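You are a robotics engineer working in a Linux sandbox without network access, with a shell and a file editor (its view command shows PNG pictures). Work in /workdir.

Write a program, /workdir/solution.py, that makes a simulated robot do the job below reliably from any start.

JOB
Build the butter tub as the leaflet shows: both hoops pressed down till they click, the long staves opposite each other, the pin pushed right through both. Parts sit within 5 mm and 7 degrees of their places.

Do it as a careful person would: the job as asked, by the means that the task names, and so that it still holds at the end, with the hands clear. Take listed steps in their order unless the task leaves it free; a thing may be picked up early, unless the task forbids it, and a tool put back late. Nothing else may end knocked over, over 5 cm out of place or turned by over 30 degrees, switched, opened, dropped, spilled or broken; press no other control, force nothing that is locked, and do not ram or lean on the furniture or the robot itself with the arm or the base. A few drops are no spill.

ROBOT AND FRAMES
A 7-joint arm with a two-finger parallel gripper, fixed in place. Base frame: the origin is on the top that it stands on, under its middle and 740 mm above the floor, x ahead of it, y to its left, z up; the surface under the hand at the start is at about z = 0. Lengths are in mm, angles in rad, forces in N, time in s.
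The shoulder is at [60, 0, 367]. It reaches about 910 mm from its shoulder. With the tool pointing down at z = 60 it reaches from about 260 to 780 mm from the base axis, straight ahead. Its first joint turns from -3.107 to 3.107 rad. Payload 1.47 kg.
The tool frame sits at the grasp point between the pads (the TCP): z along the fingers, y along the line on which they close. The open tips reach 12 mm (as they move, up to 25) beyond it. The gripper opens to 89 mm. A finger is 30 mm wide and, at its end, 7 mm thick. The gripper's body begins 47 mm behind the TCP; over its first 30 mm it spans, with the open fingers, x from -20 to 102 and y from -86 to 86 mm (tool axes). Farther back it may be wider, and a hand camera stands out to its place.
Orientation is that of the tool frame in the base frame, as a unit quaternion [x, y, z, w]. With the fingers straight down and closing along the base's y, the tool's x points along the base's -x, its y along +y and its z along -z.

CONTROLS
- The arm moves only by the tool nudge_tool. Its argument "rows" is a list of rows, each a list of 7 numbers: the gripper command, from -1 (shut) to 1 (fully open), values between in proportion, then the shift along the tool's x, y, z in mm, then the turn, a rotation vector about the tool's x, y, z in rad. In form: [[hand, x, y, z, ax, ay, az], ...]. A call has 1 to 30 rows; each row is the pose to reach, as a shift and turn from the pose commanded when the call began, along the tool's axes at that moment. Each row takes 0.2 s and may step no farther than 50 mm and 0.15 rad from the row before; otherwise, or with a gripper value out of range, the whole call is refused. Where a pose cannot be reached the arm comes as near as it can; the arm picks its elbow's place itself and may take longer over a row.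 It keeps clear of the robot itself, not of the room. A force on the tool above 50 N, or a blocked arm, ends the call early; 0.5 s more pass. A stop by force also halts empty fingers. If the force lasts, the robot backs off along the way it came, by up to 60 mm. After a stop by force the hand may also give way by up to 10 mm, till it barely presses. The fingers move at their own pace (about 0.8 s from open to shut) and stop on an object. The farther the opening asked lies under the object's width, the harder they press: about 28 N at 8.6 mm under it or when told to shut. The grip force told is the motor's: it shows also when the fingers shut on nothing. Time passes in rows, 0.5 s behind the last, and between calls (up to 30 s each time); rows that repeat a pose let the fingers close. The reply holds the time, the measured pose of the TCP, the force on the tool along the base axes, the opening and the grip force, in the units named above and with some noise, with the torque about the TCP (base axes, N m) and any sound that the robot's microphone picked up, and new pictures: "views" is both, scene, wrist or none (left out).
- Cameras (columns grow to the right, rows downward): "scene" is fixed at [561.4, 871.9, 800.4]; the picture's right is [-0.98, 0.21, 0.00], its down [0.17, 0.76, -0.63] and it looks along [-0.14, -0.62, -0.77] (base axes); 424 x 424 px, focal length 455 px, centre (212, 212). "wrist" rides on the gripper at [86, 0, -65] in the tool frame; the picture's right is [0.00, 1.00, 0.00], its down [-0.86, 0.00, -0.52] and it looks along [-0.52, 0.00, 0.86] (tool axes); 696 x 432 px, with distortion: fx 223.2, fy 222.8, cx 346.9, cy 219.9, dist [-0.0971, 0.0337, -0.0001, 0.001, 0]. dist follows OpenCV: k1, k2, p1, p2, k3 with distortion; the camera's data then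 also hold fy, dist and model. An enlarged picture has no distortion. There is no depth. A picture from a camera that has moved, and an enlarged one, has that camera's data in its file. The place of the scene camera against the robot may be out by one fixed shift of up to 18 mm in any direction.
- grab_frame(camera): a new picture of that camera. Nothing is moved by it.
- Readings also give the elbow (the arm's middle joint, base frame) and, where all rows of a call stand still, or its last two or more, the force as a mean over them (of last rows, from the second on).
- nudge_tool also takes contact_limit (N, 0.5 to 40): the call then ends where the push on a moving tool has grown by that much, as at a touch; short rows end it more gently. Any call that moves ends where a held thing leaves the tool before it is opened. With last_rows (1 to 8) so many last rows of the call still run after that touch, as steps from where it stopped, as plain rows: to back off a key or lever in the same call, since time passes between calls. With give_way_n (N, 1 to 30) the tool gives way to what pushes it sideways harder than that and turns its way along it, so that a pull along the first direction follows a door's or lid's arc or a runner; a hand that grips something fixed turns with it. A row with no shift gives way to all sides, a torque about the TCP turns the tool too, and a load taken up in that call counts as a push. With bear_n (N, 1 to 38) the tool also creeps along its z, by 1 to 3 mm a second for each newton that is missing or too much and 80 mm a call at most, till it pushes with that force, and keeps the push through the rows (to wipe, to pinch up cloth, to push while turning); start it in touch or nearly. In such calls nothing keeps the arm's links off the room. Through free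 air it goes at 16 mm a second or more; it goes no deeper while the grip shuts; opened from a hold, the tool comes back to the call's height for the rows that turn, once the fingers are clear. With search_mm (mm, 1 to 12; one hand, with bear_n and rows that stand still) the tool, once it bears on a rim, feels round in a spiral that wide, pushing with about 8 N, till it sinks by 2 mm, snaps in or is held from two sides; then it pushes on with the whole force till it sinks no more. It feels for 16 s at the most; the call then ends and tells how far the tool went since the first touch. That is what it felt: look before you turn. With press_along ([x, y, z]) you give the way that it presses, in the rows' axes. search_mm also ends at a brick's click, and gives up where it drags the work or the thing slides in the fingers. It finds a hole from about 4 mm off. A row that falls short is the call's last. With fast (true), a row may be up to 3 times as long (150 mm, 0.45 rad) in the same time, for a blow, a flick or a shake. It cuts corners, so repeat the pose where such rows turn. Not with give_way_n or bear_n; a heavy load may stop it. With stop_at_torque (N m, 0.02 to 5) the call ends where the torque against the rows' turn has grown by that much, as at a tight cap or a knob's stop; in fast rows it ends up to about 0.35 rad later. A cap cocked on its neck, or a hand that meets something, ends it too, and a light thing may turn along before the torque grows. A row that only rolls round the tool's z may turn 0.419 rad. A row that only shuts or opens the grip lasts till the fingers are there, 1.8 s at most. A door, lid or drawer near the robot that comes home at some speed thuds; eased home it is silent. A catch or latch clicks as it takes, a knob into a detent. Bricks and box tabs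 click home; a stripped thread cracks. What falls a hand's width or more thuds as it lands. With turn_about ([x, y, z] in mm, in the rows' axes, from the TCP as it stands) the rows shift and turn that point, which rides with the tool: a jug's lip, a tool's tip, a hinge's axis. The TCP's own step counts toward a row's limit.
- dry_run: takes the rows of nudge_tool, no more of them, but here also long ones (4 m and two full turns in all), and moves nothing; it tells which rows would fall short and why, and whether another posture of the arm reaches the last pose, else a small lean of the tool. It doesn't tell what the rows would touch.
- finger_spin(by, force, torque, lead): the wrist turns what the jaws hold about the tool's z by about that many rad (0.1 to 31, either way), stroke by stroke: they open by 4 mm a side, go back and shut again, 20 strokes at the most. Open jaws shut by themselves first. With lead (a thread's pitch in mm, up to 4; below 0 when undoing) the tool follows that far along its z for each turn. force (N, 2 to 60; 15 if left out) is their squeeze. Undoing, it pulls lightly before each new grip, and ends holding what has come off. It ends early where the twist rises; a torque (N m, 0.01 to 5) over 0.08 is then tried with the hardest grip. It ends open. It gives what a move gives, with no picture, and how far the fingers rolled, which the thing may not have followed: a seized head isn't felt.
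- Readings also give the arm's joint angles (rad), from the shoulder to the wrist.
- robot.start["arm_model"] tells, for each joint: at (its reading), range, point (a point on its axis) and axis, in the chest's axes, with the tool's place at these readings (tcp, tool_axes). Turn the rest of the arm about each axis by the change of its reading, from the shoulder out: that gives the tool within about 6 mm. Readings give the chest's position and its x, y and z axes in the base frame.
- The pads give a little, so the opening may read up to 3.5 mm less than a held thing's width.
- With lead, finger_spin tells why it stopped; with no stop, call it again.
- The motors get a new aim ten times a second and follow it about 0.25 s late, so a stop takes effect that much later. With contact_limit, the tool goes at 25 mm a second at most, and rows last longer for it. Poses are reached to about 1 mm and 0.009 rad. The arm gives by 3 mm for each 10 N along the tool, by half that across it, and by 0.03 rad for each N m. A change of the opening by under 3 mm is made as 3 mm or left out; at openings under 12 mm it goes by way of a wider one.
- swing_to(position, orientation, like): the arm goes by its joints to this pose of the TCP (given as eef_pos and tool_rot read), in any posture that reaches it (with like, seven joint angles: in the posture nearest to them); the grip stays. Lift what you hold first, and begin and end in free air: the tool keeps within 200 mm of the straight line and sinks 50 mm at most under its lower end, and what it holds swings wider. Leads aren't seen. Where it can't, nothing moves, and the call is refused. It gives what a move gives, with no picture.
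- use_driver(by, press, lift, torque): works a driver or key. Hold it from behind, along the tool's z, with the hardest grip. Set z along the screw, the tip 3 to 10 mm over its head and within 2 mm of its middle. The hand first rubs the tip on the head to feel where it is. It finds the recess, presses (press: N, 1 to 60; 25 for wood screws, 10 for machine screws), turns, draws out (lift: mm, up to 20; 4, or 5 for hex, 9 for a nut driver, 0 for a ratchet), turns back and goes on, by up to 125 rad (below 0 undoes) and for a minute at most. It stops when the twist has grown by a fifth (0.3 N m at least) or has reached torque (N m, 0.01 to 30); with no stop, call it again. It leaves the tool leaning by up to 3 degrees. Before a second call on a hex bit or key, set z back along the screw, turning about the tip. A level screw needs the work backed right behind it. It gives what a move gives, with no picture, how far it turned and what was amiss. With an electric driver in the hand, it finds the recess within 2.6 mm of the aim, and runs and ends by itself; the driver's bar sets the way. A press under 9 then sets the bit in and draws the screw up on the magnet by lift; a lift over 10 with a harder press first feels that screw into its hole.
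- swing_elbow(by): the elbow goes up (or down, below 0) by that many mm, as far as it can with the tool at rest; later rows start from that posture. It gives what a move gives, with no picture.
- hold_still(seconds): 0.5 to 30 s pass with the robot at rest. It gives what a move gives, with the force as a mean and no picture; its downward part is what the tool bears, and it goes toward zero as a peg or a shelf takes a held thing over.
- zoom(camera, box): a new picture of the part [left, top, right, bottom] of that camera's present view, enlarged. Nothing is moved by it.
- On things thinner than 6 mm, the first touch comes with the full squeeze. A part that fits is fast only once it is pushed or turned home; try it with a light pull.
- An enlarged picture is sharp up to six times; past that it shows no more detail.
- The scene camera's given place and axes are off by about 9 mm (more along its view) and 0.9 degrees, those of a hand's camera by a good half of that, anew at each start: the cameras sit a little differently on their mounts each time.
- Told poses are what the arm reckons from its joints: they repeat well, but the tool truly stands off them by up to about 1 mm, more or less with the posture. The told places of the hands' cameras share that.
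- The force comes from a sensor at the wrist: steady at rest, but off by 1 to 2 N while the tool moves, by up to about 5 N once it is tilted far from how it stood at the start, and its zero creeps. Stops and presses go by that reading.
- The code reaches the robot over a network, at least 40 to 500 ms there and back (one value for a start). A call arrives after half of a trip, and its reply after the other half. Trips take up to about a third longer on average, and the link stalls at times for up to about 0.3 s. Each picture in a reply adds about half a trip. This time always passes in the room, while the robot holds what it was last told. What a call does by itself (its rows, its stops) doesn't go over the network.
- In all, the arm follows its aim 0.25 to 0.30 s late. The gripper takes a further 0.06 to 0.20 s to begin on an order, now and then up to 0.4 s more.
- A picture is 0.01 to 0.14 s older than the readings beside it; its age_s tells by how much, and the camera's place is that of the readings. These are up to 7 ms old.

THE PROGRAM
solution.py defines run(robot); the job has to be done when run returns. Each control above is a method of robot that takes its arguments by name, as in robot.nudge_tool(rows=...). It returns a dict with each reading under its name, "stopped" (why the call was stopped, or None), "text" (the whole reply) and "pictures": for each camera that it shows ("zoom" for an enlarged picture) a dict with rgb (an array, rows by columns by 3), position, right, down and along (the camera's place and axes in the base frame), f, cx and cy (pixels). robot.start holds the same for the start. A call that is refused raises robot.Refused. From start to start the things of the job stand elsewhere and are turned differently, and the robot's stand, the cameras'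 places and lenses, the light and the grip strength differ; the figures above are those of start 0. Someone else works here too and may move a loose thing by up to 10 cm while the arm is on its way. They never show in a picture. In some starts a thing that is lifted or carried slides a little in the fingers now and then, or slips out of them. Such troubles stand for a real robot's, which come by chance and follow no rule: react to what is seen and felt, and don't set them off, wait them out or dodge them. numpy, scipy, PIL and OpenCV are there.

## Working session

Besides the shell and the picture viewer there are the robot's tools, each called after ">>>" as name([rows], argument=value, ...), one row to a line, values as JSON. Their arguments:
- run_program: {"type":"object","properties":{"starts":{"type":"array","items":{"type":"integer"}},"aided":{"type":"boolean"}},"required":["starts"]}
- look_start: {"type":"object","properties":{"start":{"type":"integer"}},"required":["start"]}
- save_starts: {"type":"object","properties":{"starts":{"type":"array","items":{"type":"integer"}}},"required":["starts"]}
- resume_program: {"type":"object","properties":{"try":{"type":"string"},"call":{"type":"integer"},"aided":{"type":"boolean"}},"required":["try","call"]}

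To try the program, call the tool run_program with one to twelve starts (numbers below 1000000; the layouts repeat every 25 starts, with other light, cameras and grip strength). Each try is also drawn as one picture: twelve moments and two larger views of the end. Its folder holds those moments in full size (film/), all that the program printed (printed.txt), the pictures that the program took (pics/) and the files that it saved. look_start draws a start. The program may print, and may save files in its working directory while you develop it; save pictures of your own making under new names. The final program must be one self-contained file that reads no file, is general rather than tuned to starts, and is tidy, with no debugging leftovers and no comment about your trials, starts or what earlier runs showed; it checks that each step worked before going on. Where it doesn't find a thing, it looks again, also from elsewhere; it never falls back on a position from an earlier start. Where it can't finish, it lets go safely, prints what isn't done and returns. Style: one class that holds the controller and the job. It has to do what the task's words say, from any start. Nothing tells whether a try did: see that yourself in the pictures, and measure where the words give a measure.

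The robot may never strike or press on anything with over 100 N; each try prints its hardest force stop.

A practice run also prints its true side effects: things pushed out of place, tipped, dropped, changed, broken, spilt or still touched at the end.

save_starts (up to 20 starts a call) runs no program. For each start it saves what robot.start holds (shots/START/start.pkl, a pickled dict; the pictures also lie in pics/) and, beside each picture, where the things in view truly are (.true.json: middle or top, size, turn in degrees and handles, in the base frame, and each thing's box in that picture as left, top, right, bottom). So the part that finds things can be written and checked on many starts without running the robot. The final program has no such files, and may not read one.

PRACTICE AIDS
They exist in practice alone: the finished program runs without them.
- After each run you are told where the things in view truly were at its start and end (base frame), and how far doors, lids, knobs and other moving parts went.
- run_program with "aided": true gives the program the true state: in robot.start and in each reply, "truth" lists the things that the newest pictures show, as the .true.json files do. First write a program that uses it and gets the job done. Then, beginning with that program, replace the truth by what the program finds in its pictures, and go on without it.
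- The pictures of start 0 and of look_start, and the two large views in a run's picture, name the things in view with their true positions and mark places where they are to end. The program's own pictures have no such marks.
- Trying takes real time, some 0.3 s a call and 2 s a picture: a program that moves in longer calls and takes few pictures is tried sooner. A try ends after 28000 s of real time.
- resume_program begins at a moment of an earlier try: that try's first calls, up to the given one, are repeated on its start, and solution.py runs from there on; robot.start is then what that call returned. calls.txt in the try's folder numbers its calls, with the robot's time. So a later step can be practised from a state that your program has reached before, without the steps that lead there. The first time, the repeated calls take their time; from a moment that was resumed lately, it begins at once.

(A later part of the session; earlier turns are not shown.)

```bash
cd /workdir; ls dev dev/src runs | head -100; wc -l dev/src/*
```

```text
dev:
D10.npy
__pycache__
a.png
aided1.py
b.png
base.py
c.png
d.png
hand.py
k1.py
kin.py
lay.py
leaf.py
lid.pkl
m1.py
m2.py
m3.py
m4.py
mount.py
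o.png
set10.pkl
set10b.pkl
sheet.py
sheet0.png
sheet1.png
src
sum.sh
t2.py
t3.py
tab.py
vis.py

dev/src:
a_head.py
b_shapes.py
d_motion.py
e_eyes0.py
f_job.py
z_aid0.py
z_x.py

runs:
002_start1
004_start16
005_start0
006_start21
007_start10
008_start10
009_start10
010_start10
011_start1
012_start1
013_start1
014_start1
015_start1
016_start1
017_start1
018_start1
019_start1
020_start1
021_start1
022_start1
023_start1
024_start1
025_start1
026_start1
027_start1
028_start1
029_start1
030_start1
031_start1
032_start1
033_start1
034_start1
035_start1
036_start1
037_start1
038_start1
039_start26
039_start35
040_start27
040_start28
041_start28
041_start29
041_start30
042_start28
042_start29
043_start28
043_start29
043_start33
044_start28
045_start28
045_start29
046_start28
046_start40
046_start49
  103 dev/src/a_head.py
  109 dev/src/b_shapes.py
  180 dev/src/d_motion.py
   19 dev/src/e_eyes0.py
  289 dev/src/f_job.py
  109 dev/src/z_aid0.py
   18 dev/src/z_x.py
  827 total
```

```bash
cd /workdir/dev/src; cat a_head.py b_shapes.py
```

```text
"""Builds the butter tub: wide hoop, staves, narrow hoop, lid and pin, in the leaflet's order.

Lengths are in mm and angles in rad. A pose is a 4 x 4 matrix in the base frame. The tub's own
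frame has its origin on the table under the bottom, x to the right (along the pin) and y to the back.
"""
from types import SimpleNamespace

import cv2
import numpy as np
from scipy.optimize import least_squares
from scipy.spatial.transform import Rotation
from numpy.linalg import inv, norm

UP = np.array([0.0, 0.0, 1.0])
SHOULDER = np.array([60.0, 0.0, 367.0])
DOWN = np.diag([1.0, -1.0, -1.0, 1.0])
QUARTER = np.pi / 2


class Setback(Exception):
    """A step did not come out as it should."""


# ---------------------------------------------------------------- poses

def shift(x=0.0, y=0.0, z=0.0):
    pose = np.eye(4)
    pose[:3, 3] = x, y, z
    return pose


def turn(x=0.0, y=0.0, z=0.0):
    pose = np.eye(4)
    pose[:3, :3] = Rotation.from_rotvec([x, y, z]).as_matrix()
    return pose


def rotation_vector(pose):
    return Rotation.from_matrix(pose[:3, :3]).as_rotvec()


def place(pose):
    return pose[:3, 3]


def apply(pose, points):
    return points @ pose[:3, :3].T + place(pose)


def raised(pose, by):
    return shift(z=by) @ pose


def moved_to(pose, point):
    return shift(*(point - place(pose))) @ pose


def at_height(pose, z):
    return raised(pose, z - pose[2, 3])


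def wrap(angle):
    return (angle + np.pi) % (2 * np.pi) - np.pi


def way(angle):
    return np.array([np.cos(angle), np.sin(angle), 0.0])


def heading(pose):
    return np.arctan2(pose[1, 0], pose[0, 0])


def level(pose):
    return shift(*place(pose)) @ turn(z=heading(pose))


def bearing(pose):
    return np.arctan2(pose[1, 3] - SHOULDER[1], pose[0, 3] - SHOULDER[0])


def radius(pose):
    return norm((place(pose) - SHOULDER)[:2])


def gap(a, b):
    return norm((place(a) - place(b))[:2])


def polar(angle, r, z, roll=0.0):
    """The tool pointing down, r out from the shoulder's axis, its x turned by roll from outward."""
    return shift(*SHOULDER[:2], z) @ turn(z=angle) @ shift(r) @ turn(z=roll) @ DOWN


def least_radius(off):
    """How far out the tool must stay, turned this far from outward, for its camera to clear the shoulder."""
    return np.sqrt(180 ** 2 - (100 * np.sin(off)) ** 2) - 100 * np.cos(off)


def plate_gap(points):
    """How far points keep off the robot's plate, which overhangs the table."""
    return np.max([points[:, 0] - 131, abs(points[:, 1]) - 137, points[:, 2] - 100], axis=0)


# ---------------------------------------------------------------- the parts' shapes
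# An edge sample is a row of point, direction and, for a round rod's outline, its signed radius.
# A solid is a function that tells which points lie inside it.

def arc(r, z, half=np.pi, middle=0.0, step=6.0):
    count = max(3, int(2 * half * r / step))
    a = middle + half * np.linspace(-1, 1, 2 * count + 1)[1::2]
    zero = np.zeros(count)
    return np.c_[r * np.cos(a), r * np.sin(a), zero + z, -np.sin(a), np.cos(a), zero, zero]


def stroke(a, b, step=6.0, rod=0.0):
    a, b = np.array(a, float), np.array(b, float)
    count = max(2, int(norm(b - a) / step))
    t = np.linspace(0, 1, 2 * count + 1)[1::2, None]
    return np.c_[a + t * (b - a), np.tile((b - a) / norm(b - a), (count, 1)), np.full(count, rod)]


def rectangle(x, y, z, step=6.0):
    corners = [(x, y, z), (-x, y, z), (-x, -y, z), (x, -y, z)]
    return np.vstack([stroke(corners[k - 1], corners[k], step) for k in range(4)])


def carried(pose, edges):
    return np.c_[apply(pose, edges[:, :3]), edges[:, 3:6] @ pose[:3, :3].T, edges[:, 6]]


def ring(r0, r1, z0, z1, half=np.pi, pose=np.eye(4)):
    def inside(points):
        x, y, z = np.moveaxis(apply(inv(pose), points), -1, 0)
        r = np.hypot(x, y)
        return (r > r0 + 0.4) & (r < r1 - 0.4) & (z > z0) & (z < z1 - 0.4) & (x >= r * np.cos(half - 0.007))
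    return inside


def block(x, y, z0, z1, pose=np.eye(4)):
    def inside(points):
        u, v, z = np.moveaxis(apply(inv(pose), points), -1, 0)
        return (abs(u) < x - 0.4) & (abs(v) < y - 0.4) & (z > z0) & (z < z1 - 0.4)
    return inside


def part(name, edges, solids, **traits):
    return SimpleNamespace(name=name, edges=np.vstack(edges), solids=solids, pose=None, **traits)


def make_frame():
    edges = [rectangle(96.5, 96.5, 9), rectangle(77, 77, 9), rectangle(96.5, 96.5, 0)]
    return part("frame", edges, [block(96.5, 9.75, 0, 9, turn(z=k * QUARTER) @ shift(y=86.75)) for k in range(4)])


def make_bottom():
    edges = [arc(76, 12), arc(76, 0), arc(67, 16), arc(54.5, 16), arc(54.5, 28), arc(52.5, 30)]
    return part("tub bottom", edges, [ring(-1, r, 0, z) for r, z in ((76, 12), (67, 16), (54.5, 28), (52.5, 30))])


def make_hoop(name, inner, outer, height, **traits):
    edges = [arc(r, z) for r in (inner, outer) for z in (0, height)]
    return part(name, edges, [ring(inner, outer, 0, height)], height=height, **traits)


STAVE_RADIUS = 60.45
STAVE_HALF_ANGLE = np.radians(22)
HOLE_HEIGHT = 116.5


def make_stave(length):
    """Origin at the foot, midway between the pads that hold it; x points out of the tub."""
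    profile = [(56, 0), (67, 0), (67, 78), (64, 78), (64, length - 3), (61.7, length), (56, length)]
    edges = [arc(r, z, STAVE_HALF_ANGLE, step=3) for r, z in profile]
    for side in (way(STAVE_HALF_ANGLE), way(-STAVE_HALF_ANGLE)):
        corners = [r * side + z * UP for r, z in profile]
        edges += [stroke(corners[k - 1], corners[k], 4) for k in range(len(corners))]
    if length > HOLE_HEIGHT:
        edges += [carried(shift(r, 0, HOLE_HEIGHT) @ turn(y=QUARTER), arc(5, 0, step=2)) for r in (55.8, 63.8)]
    axis = shift(-STAVE_RADIUS)
    solids = [ring(56, r, 0, z, STAVE_HALF_ANGLE, axis) for r, z in ((67, 78), (64, length - 3), (61.7, length))]
    name = "long stave" if length > HOLE_HEIGHT else "short stave"
    return part(name, [carried(axis, e) for e in edges], solids, height=length, width=13.0)


def make_stand():
    return part("stave stand", [rectangle(140, 65, 22), rectangle(140, 65, 0)], [block(140, 65, 0, 22)])


def make_lid():
    """The notches lie along x, the cleats along y."""
    notch, edges, solids = 0.474, [], [ring(-1, 54.7, 0, 16.5)]
    for half_turn in (np.eye(4), turn(z=np.pi)):
        outline = [carried(shift(y=26.5), rectangle(7, 18.5, z, 4)) for z in (16.5, 34)]
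        for z in (6, 16.5):
            outline += [arc(54.7, z, notch, step=4), arc(66, z, QUARTER - notch, QUARTER, 4)]
            outline += [stroke(54.7 * way(a) + z * UP, 66 * way(a) + z * UP, 2.5) for a in (notch, -notch)]
        edges += [carried(half_turn, e) for e in outline]
        solids += [ring(0, 66, 6, 16.5, QUARTER - notch, half_turn @ turn(z=QUARTER)),
                   block(7, 18.5, 16, 34, half_turn @ shift(y=26.5))]
    return part("tub lid", edges, solids, height=34, width=13.9)


def make_pin():
    """Origin in the middle, x toward the head."""
    along = turn(y=QUARTER)
    edges = [carried(along, arc(r, x, step=2)) for r, x in ((8.6, 94.5), (8.6, 64.5), (2, -94.5))]
    for side in (1, -1):
        edges += [stroke((-85.5, 0, 0), (64.5, 0, 0), 4, 4 * side), stroke((64.5, 0, 0), (94.5, 0, 0), 3, 8.6 * side)]
    solids = [ring(-1, 4, -90, 65, pose=along), ring(-1, 8.3, 64.9, 94.5, pose=along)]
    return part("locking pin", edges, solids, height=9, width=7.1)
```

```bash
cd /workdir/dev/src; cat d_motion.py e_eyes0.py
```

```text
class TubBuilder:
    def __init__(self, robot):
        self.robot = robot
        self.hand = 1.0
        self.sounds = []
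        self.holding = None
        self.held = None
        self.tub = None
        self.read(robot.start)
        self.back = bearing(self.tool)
        self.frame, self.bottom, self.stand = make_frame(), make_bottom(), make_stand()
        self.wide = make_hoop("wide hoop", 68.5, 72.3, 28, wall=69.6, width=6.1, seat=13.4)
        self.narrow = make_hoop("narrow hoop", 65.0, 68.6, 19, wall=66.2, width=6.1, seat=95.0)
        self.staves = [make_stave(138 if k in (0, 3) else 100) for k in range(8)]
        self.lid, self.pin = make_lid(), make_pin()
        self.parts = [self.frame, self.bottom, self.stand, self.wide, self.narrow, self.lid, self.pin, *self.staves]
        self.built = []
        self.start_camera(robot.start["pictures"]["wrist"])

    # ------------------------------------------------------------ moving

    def read(self, reply):
        self.reply = reply
        self.tool = shift(*reply["eef_pos"])
        self.tool[:3, :3] = Rotation.from_quat(reply["tool_rot"]).as_matrix()
        self.joints = np.array(reply["joint angles"])
        self.opening = reply["opening"]
        self.sounds += [line for line in reply["text"].splitlines() if line.startswith("heard")]
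        if self.holding:
            self.holding.pose = self.tool @ self.held

    def send(self, poses, **options):
        """Goes through the poses; tells whether nothing stopped the arm."""
        for first in range(0, len(poses), 24):
            steps = [inv(self.tool) @ pose for pose in poses[first:first + 24]]
            rows = [[self.hand, *map(float, place(step)), *map(float, rotation_vector(step))] for step in steps]
            self.read(self.robot.nudge_tool(rows=rows, **options))
            if self.holding and self.opening < self.holding.width - 4.5:
                raise Setback(f"the {self.holding.name} slipped out")
            if self.reply["stopped"]:
                return False
        return True

    def line(self, goal, step=36.0, **options):
        change = inv(self.tool) @ goal
        travel, spin = place(change), rotation_vector(change)
        count = int(max(1, np.ceil(norm(travel) / step), np.ceil(norm(spin) / 0.12)))
        shares = np.arange(1, count + 1) / count
        return self.send([self.tool @ shift(*travel * s) @ turn(*spin * s) for s in shares], **options)

    def move(self, goal, step=36.0):
        if not self.line(goal, step) or norm(place(self.tool) - place(goal)) > 6:
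            raise Setback("the arm did not get where it should")

    def settle(self, goal, point=(0, 0, 0)):
        """Moves until the given point of the tool's frame is closely in place."""
        point = np.array(point, float)
        for _ in range(4):
            self.move(goal)
            if norm(apply(self.tool, point) - apply(goal, point)) < 0.6:
                break

    def touch(self, goal, force=4.0, step=5.0):
        """Goes gently toward the goal; tells whether it met something."""
        return not self.line(goal, step, contact_limit=force)

    def grip(self, width):
        self.hand = float(np.clip(width / 44.4 - 1, -1, 1))
        self.read(self.robot.nudge_tool(rows=[[self.hand, 0, 0, 0, 0, 0, 0]] * 2))

    def across(self, goal):
        """Goes round the robot's base to the goal, rolling the way that the last joint allows."""
        start = self.tool
        a0, a1 = (wrap(bearing(pose) - self.back) for pose in (start, goal))
        roll = self.joints[6] + a1 - a0
        spin = roll - wrap(roll - heading(goal) + heading(start))
        lean = rotation_vector(inv(start) @ turn(z=-spin) @ goal)
        t = np.linspace(0, 1, 400)
        r = 1 / ((1 - t) / radius(start) + t / radius(goal))
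        least = least_radius(bearing(start) - heading(start) + t * (a1 - a0 - spin))
        least = least if self.wrist() else np.maximum(least, 285)
        r = np.maximum(r, least - max(0, least[0] - r[0], least[-1] - r[-1]))
        a = self.back + a0 + t * (a1 - a0)
        path = np.c_[SHOULDER[0] + r * np.cos(a), r * np.sin(a), (1 - t) * start[2, 3] + t * goal[2, 3]]
        rows = np.maximum(norm(np.diff(path, axis=0), axis=1) / 38, max(abs(spin) + norm(lean), 0.01) / 0.12 / len(t))
        run = np.r_[0, np.cumsum(rows)]
        stops = np.searchsorted(run, np.linspace(0, run[-1], int(np.ceil(run[-1])) + 1)[1:] - 1e-9)
        poses = [moved_to(turn(z=t[k] * spin) @ start @ turn(*lean * t[k]), path[k]) for k in stops]
        if not self.send(poses) or norm(place(self.tool) - place(goal)) > 10:
            raise Setback("the arm did not get where it should")

    def ceiling(self, pose):
        """How high the tool may go there: the arm has its limits, and branches hang over the table's left end."""
        own = np.interp(radius(pose), *(([500, 545], [340, 240]) if self.wrist() else ([215, 280], [150, 340])))
        return own if self.tub is None else min(own, np.interp((inv(self.tub) @ pose)[0, 3], [-480, -410], [170, 340]))

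    def travel(self, goal, height=260.0):
        """Rises to the height, crosses over and comes down at the goal."""
        if gap(self.tool, goal) < 40:
            height = max(goal[2, 3], self.tool[2, 3])
        if min(height, self.ceiling(self.tool)) > self.tool[2, 3] + 3:
            self.move(at_height(self.tool, min(height, self.ceiling(self.tool))))
        self.across(at_height(goal, max(min(height, self.ceiling(goal)), goal[2, 3])))
        if self.tool[2, 3] > goal[2, 3] + 2:
            self.move(goal)

    def wrist(self):
        """0 with the wrist as usual; 1 or -1 with it flipped, which suits work near the base, and the
        elbow out to the right or to the left."""
        return int(np.sign(self.joints[4])) if abs(self.joints[4]) > QUARTER else 0

    @staticmethod
    def strain(pose, wrist):
        """How near a pose comes to the arm's limits and to the robot's own body."""
        r, z, off = radius(pose), pose[2, 3], bearing(pose) - heading(pose)
        if wrist:
            first_joint = bearing(pose) - wrist * np.interp(r, [200, 480], [2.1, 1.1])
            reach = max(0, np.interp(z, [30, 100], [215, 140]) - r, 3 * (r - 520)) + 100 * max(0, abs(first_joint) - 2.3)
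            reach += 4 + 0.5 * abs(first_joint)
        else:
            elbow_near_pole = -1.5 < bearing(pose) < 0
            reach = max(0, 2 * ((290 if z < 100 or elbow_near_pole else 250) - r), r - 705)
        roll = max(0, abs(wrap(off + (np.pi + 0.75) * wrist)) - (2.2 if wrist else 2.4))
        hand = apply(pose, np.array([[100.0, 0, -46], [-50, 0, -60], [0, 45, -30], [0, -45, -30]]))
        return (reach + 40 * roll + 600 * max(0, roll - 0.5) + 2 * max(0, least_radius(off) - r)
                + 3 * max(0, 30 - plate_gap(hand).min()))

    def easiest(self, options):
        """Of (cost, tool poses, plan) options, the one that is easiest on the arm: (effort, wrist, plan)."""
        now = self.wrist()
        return min(((cost + sum(self.strain(pose, wrist) for pose in poses) + 12 * abs(wrist - now), wrist, plan)
                    for cost, poses, plan in options for wrist in (0, 1, -1)), key=lambda choice: choice[0])

    def choose(self, options):
        """Gives the easiest plan and, the hand being empty, sets the wrist for it."""
        effort, wrist, plan = self.easiest(options)
        self.note('choose', effort, wrist)
        if wrist * self.wrist() < 0:
            self.set_wrist(0)
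        if wrist != self.wrist() or not wrist and abs(self.joints[4]) > 0.8:
            self.set_wrist(wrist)
        return plan

    def set_wrist(self, wrist):
        """Swings the arm into the posture, high over the table's back with the tool leant outward."""
        angle = float(wrap(self.back))
        upright = polar(angle, 500, 420, -QUARTER)
        pose = upright @ turn(x=0.7)
        self.travel(pose, 270)
        like = [angle, -0.33, 0, 2.45, 0, 0.3, 1.57]
        if wrist:
            like = [angle - 1.5 * wrist, 0.22, 1.75 * wrist, 1.88, 2.6 * wrist, -0.63, 0.5 * wrist - 1.57]
        orientation = Rotation.from_matrix(pose[:3, :3]).as_quat().tolist()
        self.read(self.robot.swing_to(position=place(pose).tolist(), orientation=orientation, like=like))
        self.move(polar(angle, 380, 340, -QUARTER))

    def load(self):
        self.read(self.robot.hold_still(seconds=0.5))
        return np.r_[self.reply["wrist_force"], self.reply["moment"]]

    def press(self, roll_axis=np.zeros(3)):
        """Presses down ever harder, giving way sideways and about the axis; tells whether it clicked."""
        self.sounds.clear()
        idle, load, start = self.load(), np.zeros(6), self.tool
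        slant = UP + 0.3 * way(bearing(self.tool))
        sunk = 0.0
        while not any("snap" in sound for sound in self.sounds) and load[2] < 37 and sunk < 26:
            sink = 1.5 if load[2] < 3 else 1.8
            sunk += sink
            drift = 0.3 * load[:3] * (1, 1, 0) - sink * (slant if load[2] > 1.5 else UP)
            roll = 0.03 * roll_axis * (load[3:] @ roll_axis - 0.006 * load[2])
            if not self.line(moved_to(turn(*roll) @ self.tool, place(self.tool) + drift)):
                break
            load = self.load() - idle
            self.note('press', self.tool[2, 3], load.round(2))
        self.line(shift(*(slant * max(load[2], 0) / 2.6 + 3 * UP)) @ self.tool, step=5)
        self.move(raised(start, 45))
        return any("snap" in sound for sound in self.sounds)

    # ------------------------------------------------------------ seeing

    def start_camera(self, picture):
        self.lens = picture
        told = np.eye(4)
        told[:3] = np.c_[picture["right"], picture["down"], picture["along"], picture["position"]]
        self.mount = inv(self.tool) @ told

    def zoom(self, points, margin):
        q = apply(inv(self.tool @ self.mount), points)
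        q = q[q[:, 2] > 20]
        xy = q[:, :2] / q[:, 2:]
        r2 = np.minimum((xy ** 2).sum(1, keepdims=True), 3)
        uv = xy * (1 + self.lens["dist"][0] * r2 + self.lens["dist"][1] * r2 ** 2) * self.lens["f"] + (self.lens["cx"], self.lens["cy"])
        m = margin * self.lens["f"] / q[:, 2:]
        size = np.array(self.lens["rgb"].shape[1::-1])
        low, high = np.clip((uv - m).min(0), 0, size - 60), np.clip((uv + m).max(0), 60, size)
        return self.robot.zoom(camera="wrist", box=[*map(float, low), *map(float, high)])
```

```bash
cd /workdir/dev/src; cat f_job.py
```

```text
    # ------------------------------------------------------------ handling

    @staticmethod
    def within_reach(pose):
        """The tool pose, leant outward as far as a distant place asks."""
        for lean in np.arange(0, 0.6, 0.02):
            out = radius(pose) - 76 * np.cos(lean) - 247 * np.sin(lean)
            up = pose[2, 3] + 247 * np.cos(lean) - 76 * np.sin(lean) - SHOULDER[2]
            if np.hypot(out, up) < 638:
                break
        return moved_to(turn(*np.cross(way(bearing(pose)), UP) * lean) @ pose, place(pose))

    def take(self, thing, grasp, opening):
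        """Grips the thing at a tool pose given in its own frame, looking at it on the way down."""
        def target():
            return self.within_reach(level(thing.pose @ shift(*place(grasp))) @ moved_to(grasp, np.zeros(3)))
        clear = thing.height + 32 - grasp[2, 3]
        self.grip(opening)
        self.travel(raised(target(), clear + 55))
        self.track(thing)
        self.move(raised(target(), clear))
        self.track(thing)
        self.settle(raised(target(), clear))
        if self.touch(target(), step=8):
            raise Setback(f"the fingers met something on the way to the {thing.name}")
        self.grip(0)
        if abs(self.opening - thing.width) > 2:
            raise Setback(f"the fingers did not close on the {thing.name}")
        self.held = inv(self.tool) @ thing.pose
        self.holding = thing
        self.centre_in_pads(inv(grasp))

    def centre_in_pads(self, nominal):
        """The pads square the thing up; only its place and pitch between them are its own."""
        change = self.held @ inv(nominal)
        self.held = shift(change[0, 3], 0, change[2, 3]) @ turn(y=rotation_vector(change)[1]) @ nominal
        self.holding.pose = self.tool @ self.held

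    def aim(self, goal):
        """The tool pose that puts the held thing at the goal."""
        return goal @ inv(self.held)

    def carry(self, goal, height):
        """Takes the held thing over to the goal, with its origin at this height on the way."""
        self.travel(self.aim(goal), height + self.tool[2, 3] - self.holding.pose[2, 3])
        self.check_hold()

    def lower(self, goal, force=4.0, beyond=3.0):
        """Sets the held thing down; gives how far above the goal it came to rest."""
        self.touch(self.aim(raised(goal, -beyond)), force)
        return self.holding.pose[2, 3] - goal[2, 3]

    def release(self, goal, margin=10.0, rise=70.0):
        thing, self.holding = self.holding, None
        thing.pose = goal
        self.grip(self.opening + margin)
        self.move(raised(self.tool, rise))

    def lift(self, by):
        self.move(raised(self.tool, 26), step=8)
        outline, out = apply(self.holding.pose, self.holding.edges[:, :3]), way(bearing(self.holding.pose))
        clear = next(d for d in range(0, 400, 5) if plate_gap(outline * (1, 1, 0) + d * out).min() > 12)
        if clear:
            self.move(shift(*clear * out) @ self.tool, step=15)
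        self.move(raised(self.tool, by - 26))
        self.check_hold()

    # ------------------------------------------------------------ the job

    def set_hoop(self, hoop):
        self.find(hoop)
        options = []
        for a in np.radians(np.arange(0, 360, 30)):
            for roll in (QUARTER, -QUARTER):
                grasp = shift(hoop.wall, 0, hoop.height + (9 if hoop is self.wide else 15)) @ turn(z=roll) @ DOWN
                pose = moved_to(self.tub @ turn(z=a), place(hoop.pose))
                for b in (0, -0.8, 0.8):
                    goal = self.tub @ turn(z=QUARTER + b) @ shift(z=hoop.seat)
                    cost = 10 * abs(wrap(a - 1)) + 5 * abs(b) + 30 * max(0, -(inv(self.tub) @ goal @ grasp)[0, 0])
                    options.append((cost, [pose @ grasp, goal @ grasp], (pose, grasp, goal)))
        hoop.pose, grasp, goal = self.choose(options)
        self.take(hoop, grasp, 36)
        self.held = inv(grasp)
        self.lift(90)
        top = 30 if hoop is self.wide else 154
        self.carry(at_height(goal, top + 35), 200)
        self.settle(self.aim(at_height(goal, top + 6)), place(self.held))
        proud = self.lower(goal, beyond=1.0 if hoop is self.wide else -9)
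        self.note('hoop proud', proud)
        if proud > (3 if hoop is self.wide else 12):
            raise Setback(f"the {hoop.name} caught on the way down")
        self.release(goal, 8)
        self.inspect(hoop)

    def pin_options(self, along, goals, reaches=(0,)):
        """Ways to take the pin at this place along it and bring it to one of the goals."""
        point = shift(along, 0, 17.7 if along > 70 else max(19, 26 - (self.pin.pose @ shift(along))[2, 3]))
        grasps = [point @ turn(z=roll) @ DOWN for roll in ((0,) if along > 70 else (0, np.pi))]
        return [(rank + 3 * k, [self.pin.pose @ grasp] + [goal @ shift(out) @ grasp for out in reaches], (grasp, goal))
                for rank, goal in enumerate(goals) for k, grasp in enumerate(grasps)]

    def take_pin(self, options):
        grasp, goal = self.choose(options)
        self.pin.width = 16.3 if grasp[0, 3] > 70 else 7.1
        self.take(self.pin, grasp, 32)
        self.lift(60)
        return goal

    def park_pin(self, alongs):
        """Lays the pin on a free part of the table, its head to the right."""
        spot = self.spot @ shift(z=6.3) @ turn(y=-0.028)
        self.take_pin([option for along in alongs for option in self.pin_options(along, [spot])])
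        self.carry(raised(spot, 45), 200)
        self.lower(spot, 2.5)
        self.release(spot, 22, 80)

    def fetch_pin(self, *plan):
        """Takes the pin for the plan, by way of a nearer place if no one posture suits both ends."""
        self.find(self.pin)
        self.spot = self.free_spot(110, 30)
        if self.easiest(self.pin_options(*plan))[0] > 60:
            self.park_pin((-15, -70, 80))
            self.find(self.pin)
        return self.take_pin(self.pin_options(*plan))

    def click_wide(self):
        """The pin, laid across the hoop, brings the fingertips' push to both its sides."""
        across = shift(15, 0, self.wide.seat + self.wide.height + 4)
        goal = self.fetch_pin(-15, [self.tub @ turn(z=a) @ across for a in (0.5, -0.5, 1.2)])
        self.carry(raised(goal, 35), 200)
        self.settle(self.aim(raised(goal, 8)))
        self.lower(goal, 2)
        self.release(goal, 13, 60)
        self.inspect(self.pin)
        self.grip(0)
        middle = self.pin.pose @ shift((inv(self.pin.pose) @ self.tub)[0, 3])
        self.settle(moved_to(level(self.tool) @ DOWN, place(middle) + 31.5 * UP))
        clicked = self.press()
        self.park_pin([-15])
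        if not clicked:
            raise Setback("the wide hoop did not click")
        self.wide.pose = at_height(self.wide.pose, 12)

    def set_stave(self, angle):
        goal = self.tub @ turn(z=angle) @ shift(STAVE_RADIUS, 0, 16)
        length = 138 if abs(np.sin(angle)) < 0.1 else 100
        if self.stand.pose is None or not self.built:
            self.find(self.stand)
        options = []
        for stave in self.staves:
            if stave.height == length and not any(stave is other for other in self.built):
                for roll in (QUARTER, -QUARTER):
                    grasp = shift(0, 0, 94 if length == 100 else 125) @ turn(z=roll) @ DOWN
                    if length == 138:
                        grasp = shift(-1.5) @ grasp
                    cost = -0.1 * radius(stave.pose) * (np.sign(radius(goal) - radius(self.tub)) if length == 138 else 1)
                    options.append((cost, [stave.pose @ grasp, goal @ grasp], (stave, grasp)))
        stave, grasp = self.choose(options)
        stave.width = 13.0 if length == 100 else 10.0
        self.take(stave, grasp, 27)
        self.lift(135)
        self.carry(goal @ shift(12, 0, 165), 185)
        if self.touch(self.aim(goal @ shift(12, 0, 36)), step=10):
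            raise Setback("the stave met something on the way down")
        self.check_hold()
        self.settle(self.aim(goal @ shift(5, 0, 32)), place(self.held))
        self.settle(self.aim(goal @ shift(-0.5, 0, 29)), place(self.held))
        proud = self.lower(goal, 5, 4)
        if proud > 1.5:
            self.note('first', proud, self.reply['wrist_force'])
            self.check_hold()
            proud = self.lower(goal, 10, 5)
        self.note('stave proud', proud, self.reply['wrist_force'])
        if proud > 12:
            raise Setback("the stave caught on the way down")
        self.release(goal, 11, 215 - self.tool[2, 3])
        self.built.append(stave)
        self.inspect(stave)

    def click_narrow(self):
        """One finger presses on the near rim, the other on the pin, whose head lies on the far rim."""
        across = shift(0.8, 0, 121.3) @ turn(y=-0.021)
        goal = self.fetch_pin(0, [self.tub @ turn(z=a * QUARTER) @ across for a in (1, 0.5, 1.5, -0.5)])
        bar = goal @ inv(across)
        self.carry(raised(goal, 65), 200)
        self.settle(self.aim(raised(goal, 12)))
        self.lower(goal, 2)
        self.release(goal, 11, 60)
        self.inspect(self.pin)
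        options = []
        for side in (1, -1):
            finger = bar @ turn(z=0.366 * side) @ shift(-69.1, 0, 114.4) @ turn(z=-0.106 * side)
            for roll in (QUARTER, -QUARTER):
                pose = finger @ turn(y=-np.radians(7.3)) @ shift(47.9, 0, 12) @ turn(z=roll) @ DOWN
                options.append((0, [pose], (pose, -finger[:3, 1])))
        pose, axis = self.choose(options)
        self.travel(raised(pose, 55), 200)
        self.grip(89)
        self.move(raised(pose, 12))
        self.settle(raised(pose, 4), (0, 0, 12))
        clicked = self.press(axis)
        self.park_pin([0])
        if not clicked:
            raise Setback("the narrow hoop did not click")
        self.narrow.pose = at_height(self.narrow.pose, 93.5)

    def draw_lid_nearer(self):
        """Slides a distant lid in under the fingertips, which rest on its top beside the cleats."""
        outward = shift(*place(self.lid.pose)) @ turn(z=bearing(self.lid.pose))
        sides = [self.lid.pose @ shift(x) for x in (36, -36)]
        start = moved_to(outward @ turn(z=-QUARTER) @ DOWN, place(min(sides, key=radius)) + 41 * UP)
        start = moved_to(self.lid.pose @ turn(z=QUARTER) @ DOWN, place(start))
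        if abs(wrap(heading(start) - bearing(start))) > QUARTER:
            start = start @ turn(z=np.pi)
        self.choose([(0, [start], None)])
        self.grip(0)
        self.travel(self.within_reach(raised(start, 50)))
        self.track(self.lid)
        self.touch(raised(self.within_reach(start), -6), 3)
        pull = way(bearing(start)) * (680 - radius(self.lid.pose))
        self.move(shift(*pull) @ raised(self.tool, -1), step=10)
        self.note('drag', self.reply['wrist_force'])
        self.move(raised(self.tool, 60))
        self.lid.pose = shift(*pull) @ self.lid.pose
        self.find(self.lid)

    def set_lid(self):
        self.find(self.lid)
        if radius(self.lid.pose) > 705:
            self.draw_lid_nearer()
        options = []
        for roll in (QUARTER, -QUARTER):
            grasp = shift(z=44) @ turn(z=roll) @ DOWN
            for goal in (self.tub @ shift(z=110), self.tub @ shift(z=110) @ turn(z=np.pi)):
                options.append((0, [self.lid.pose @ grasp, goal @ grasp], (grasp, goal)))
        grasp, goal = self.choose(options)
        self.take(self.lid, grasp, 36)
        self.lift(70)
        self.carry(raised(goal, 75), 190)
        self.settle(self.aim(raised(goal, 48)), place(self.held))
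        proud = self.lower(goal)
        self.note('lid proud', proud)
        if proud > 3:
            raise Setback("the lid caught on the way down")
        self.release(goal, 16)
        self.inspect(self.lid)

    def set_pin(self):
        goal = self.fetch_pin(82, [self.tub @ shift(0.5, 0, 16 + HOLE_HEIGHT)], (0, 175))
        self.carry(goal @ shift(178), 190)
        tip = apply(self.held, np.array([-94.5, 0, 0]))
        self.settle(self.aim(goal @ shift(166)), tip)
        for out in (135, 50, 0):
            if self.touch(self.aim(goal @ shift(out)), 4):
                break
        short = (inv(goal) @ self.pin.pose)[0, 3]
        self.note('pin short', short, self.reply['wrist_force'])
        if short > 4:
            raise Setback("the pin caught on the way in")
        self.release(goal, 14)
        self.inspect(self.pin)

    def recover(self):
        if self.holding:
            raise Setback("holding")
        self.grip(max(self.opening, 20))
        self.move(raised(self.tool, 70))

    def attempt(self, step, *arguments):
        for tries_left in (2, 1, 0):
            try:
                return step(*arguments)
            except Setback as setback:
                print(setback)
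                if not tries_left:
                    raise
                self.recover()

    def build(self):
        self.survey()
        self.attempt(self.set_hoop, self.wide)
        self.attempt(self.click_wide)
        for angle in (0, 180, 90, 45, 135, -90, -45, -135):
            self.attempt(self.set_stave, np.radians(angle))
        self.attempt(self.set_hoop, self.narrow)
        self.attempt(self.click_narrow)
        self.attempt(self.set_lid)
        self.attempt(self.set_pin)
```

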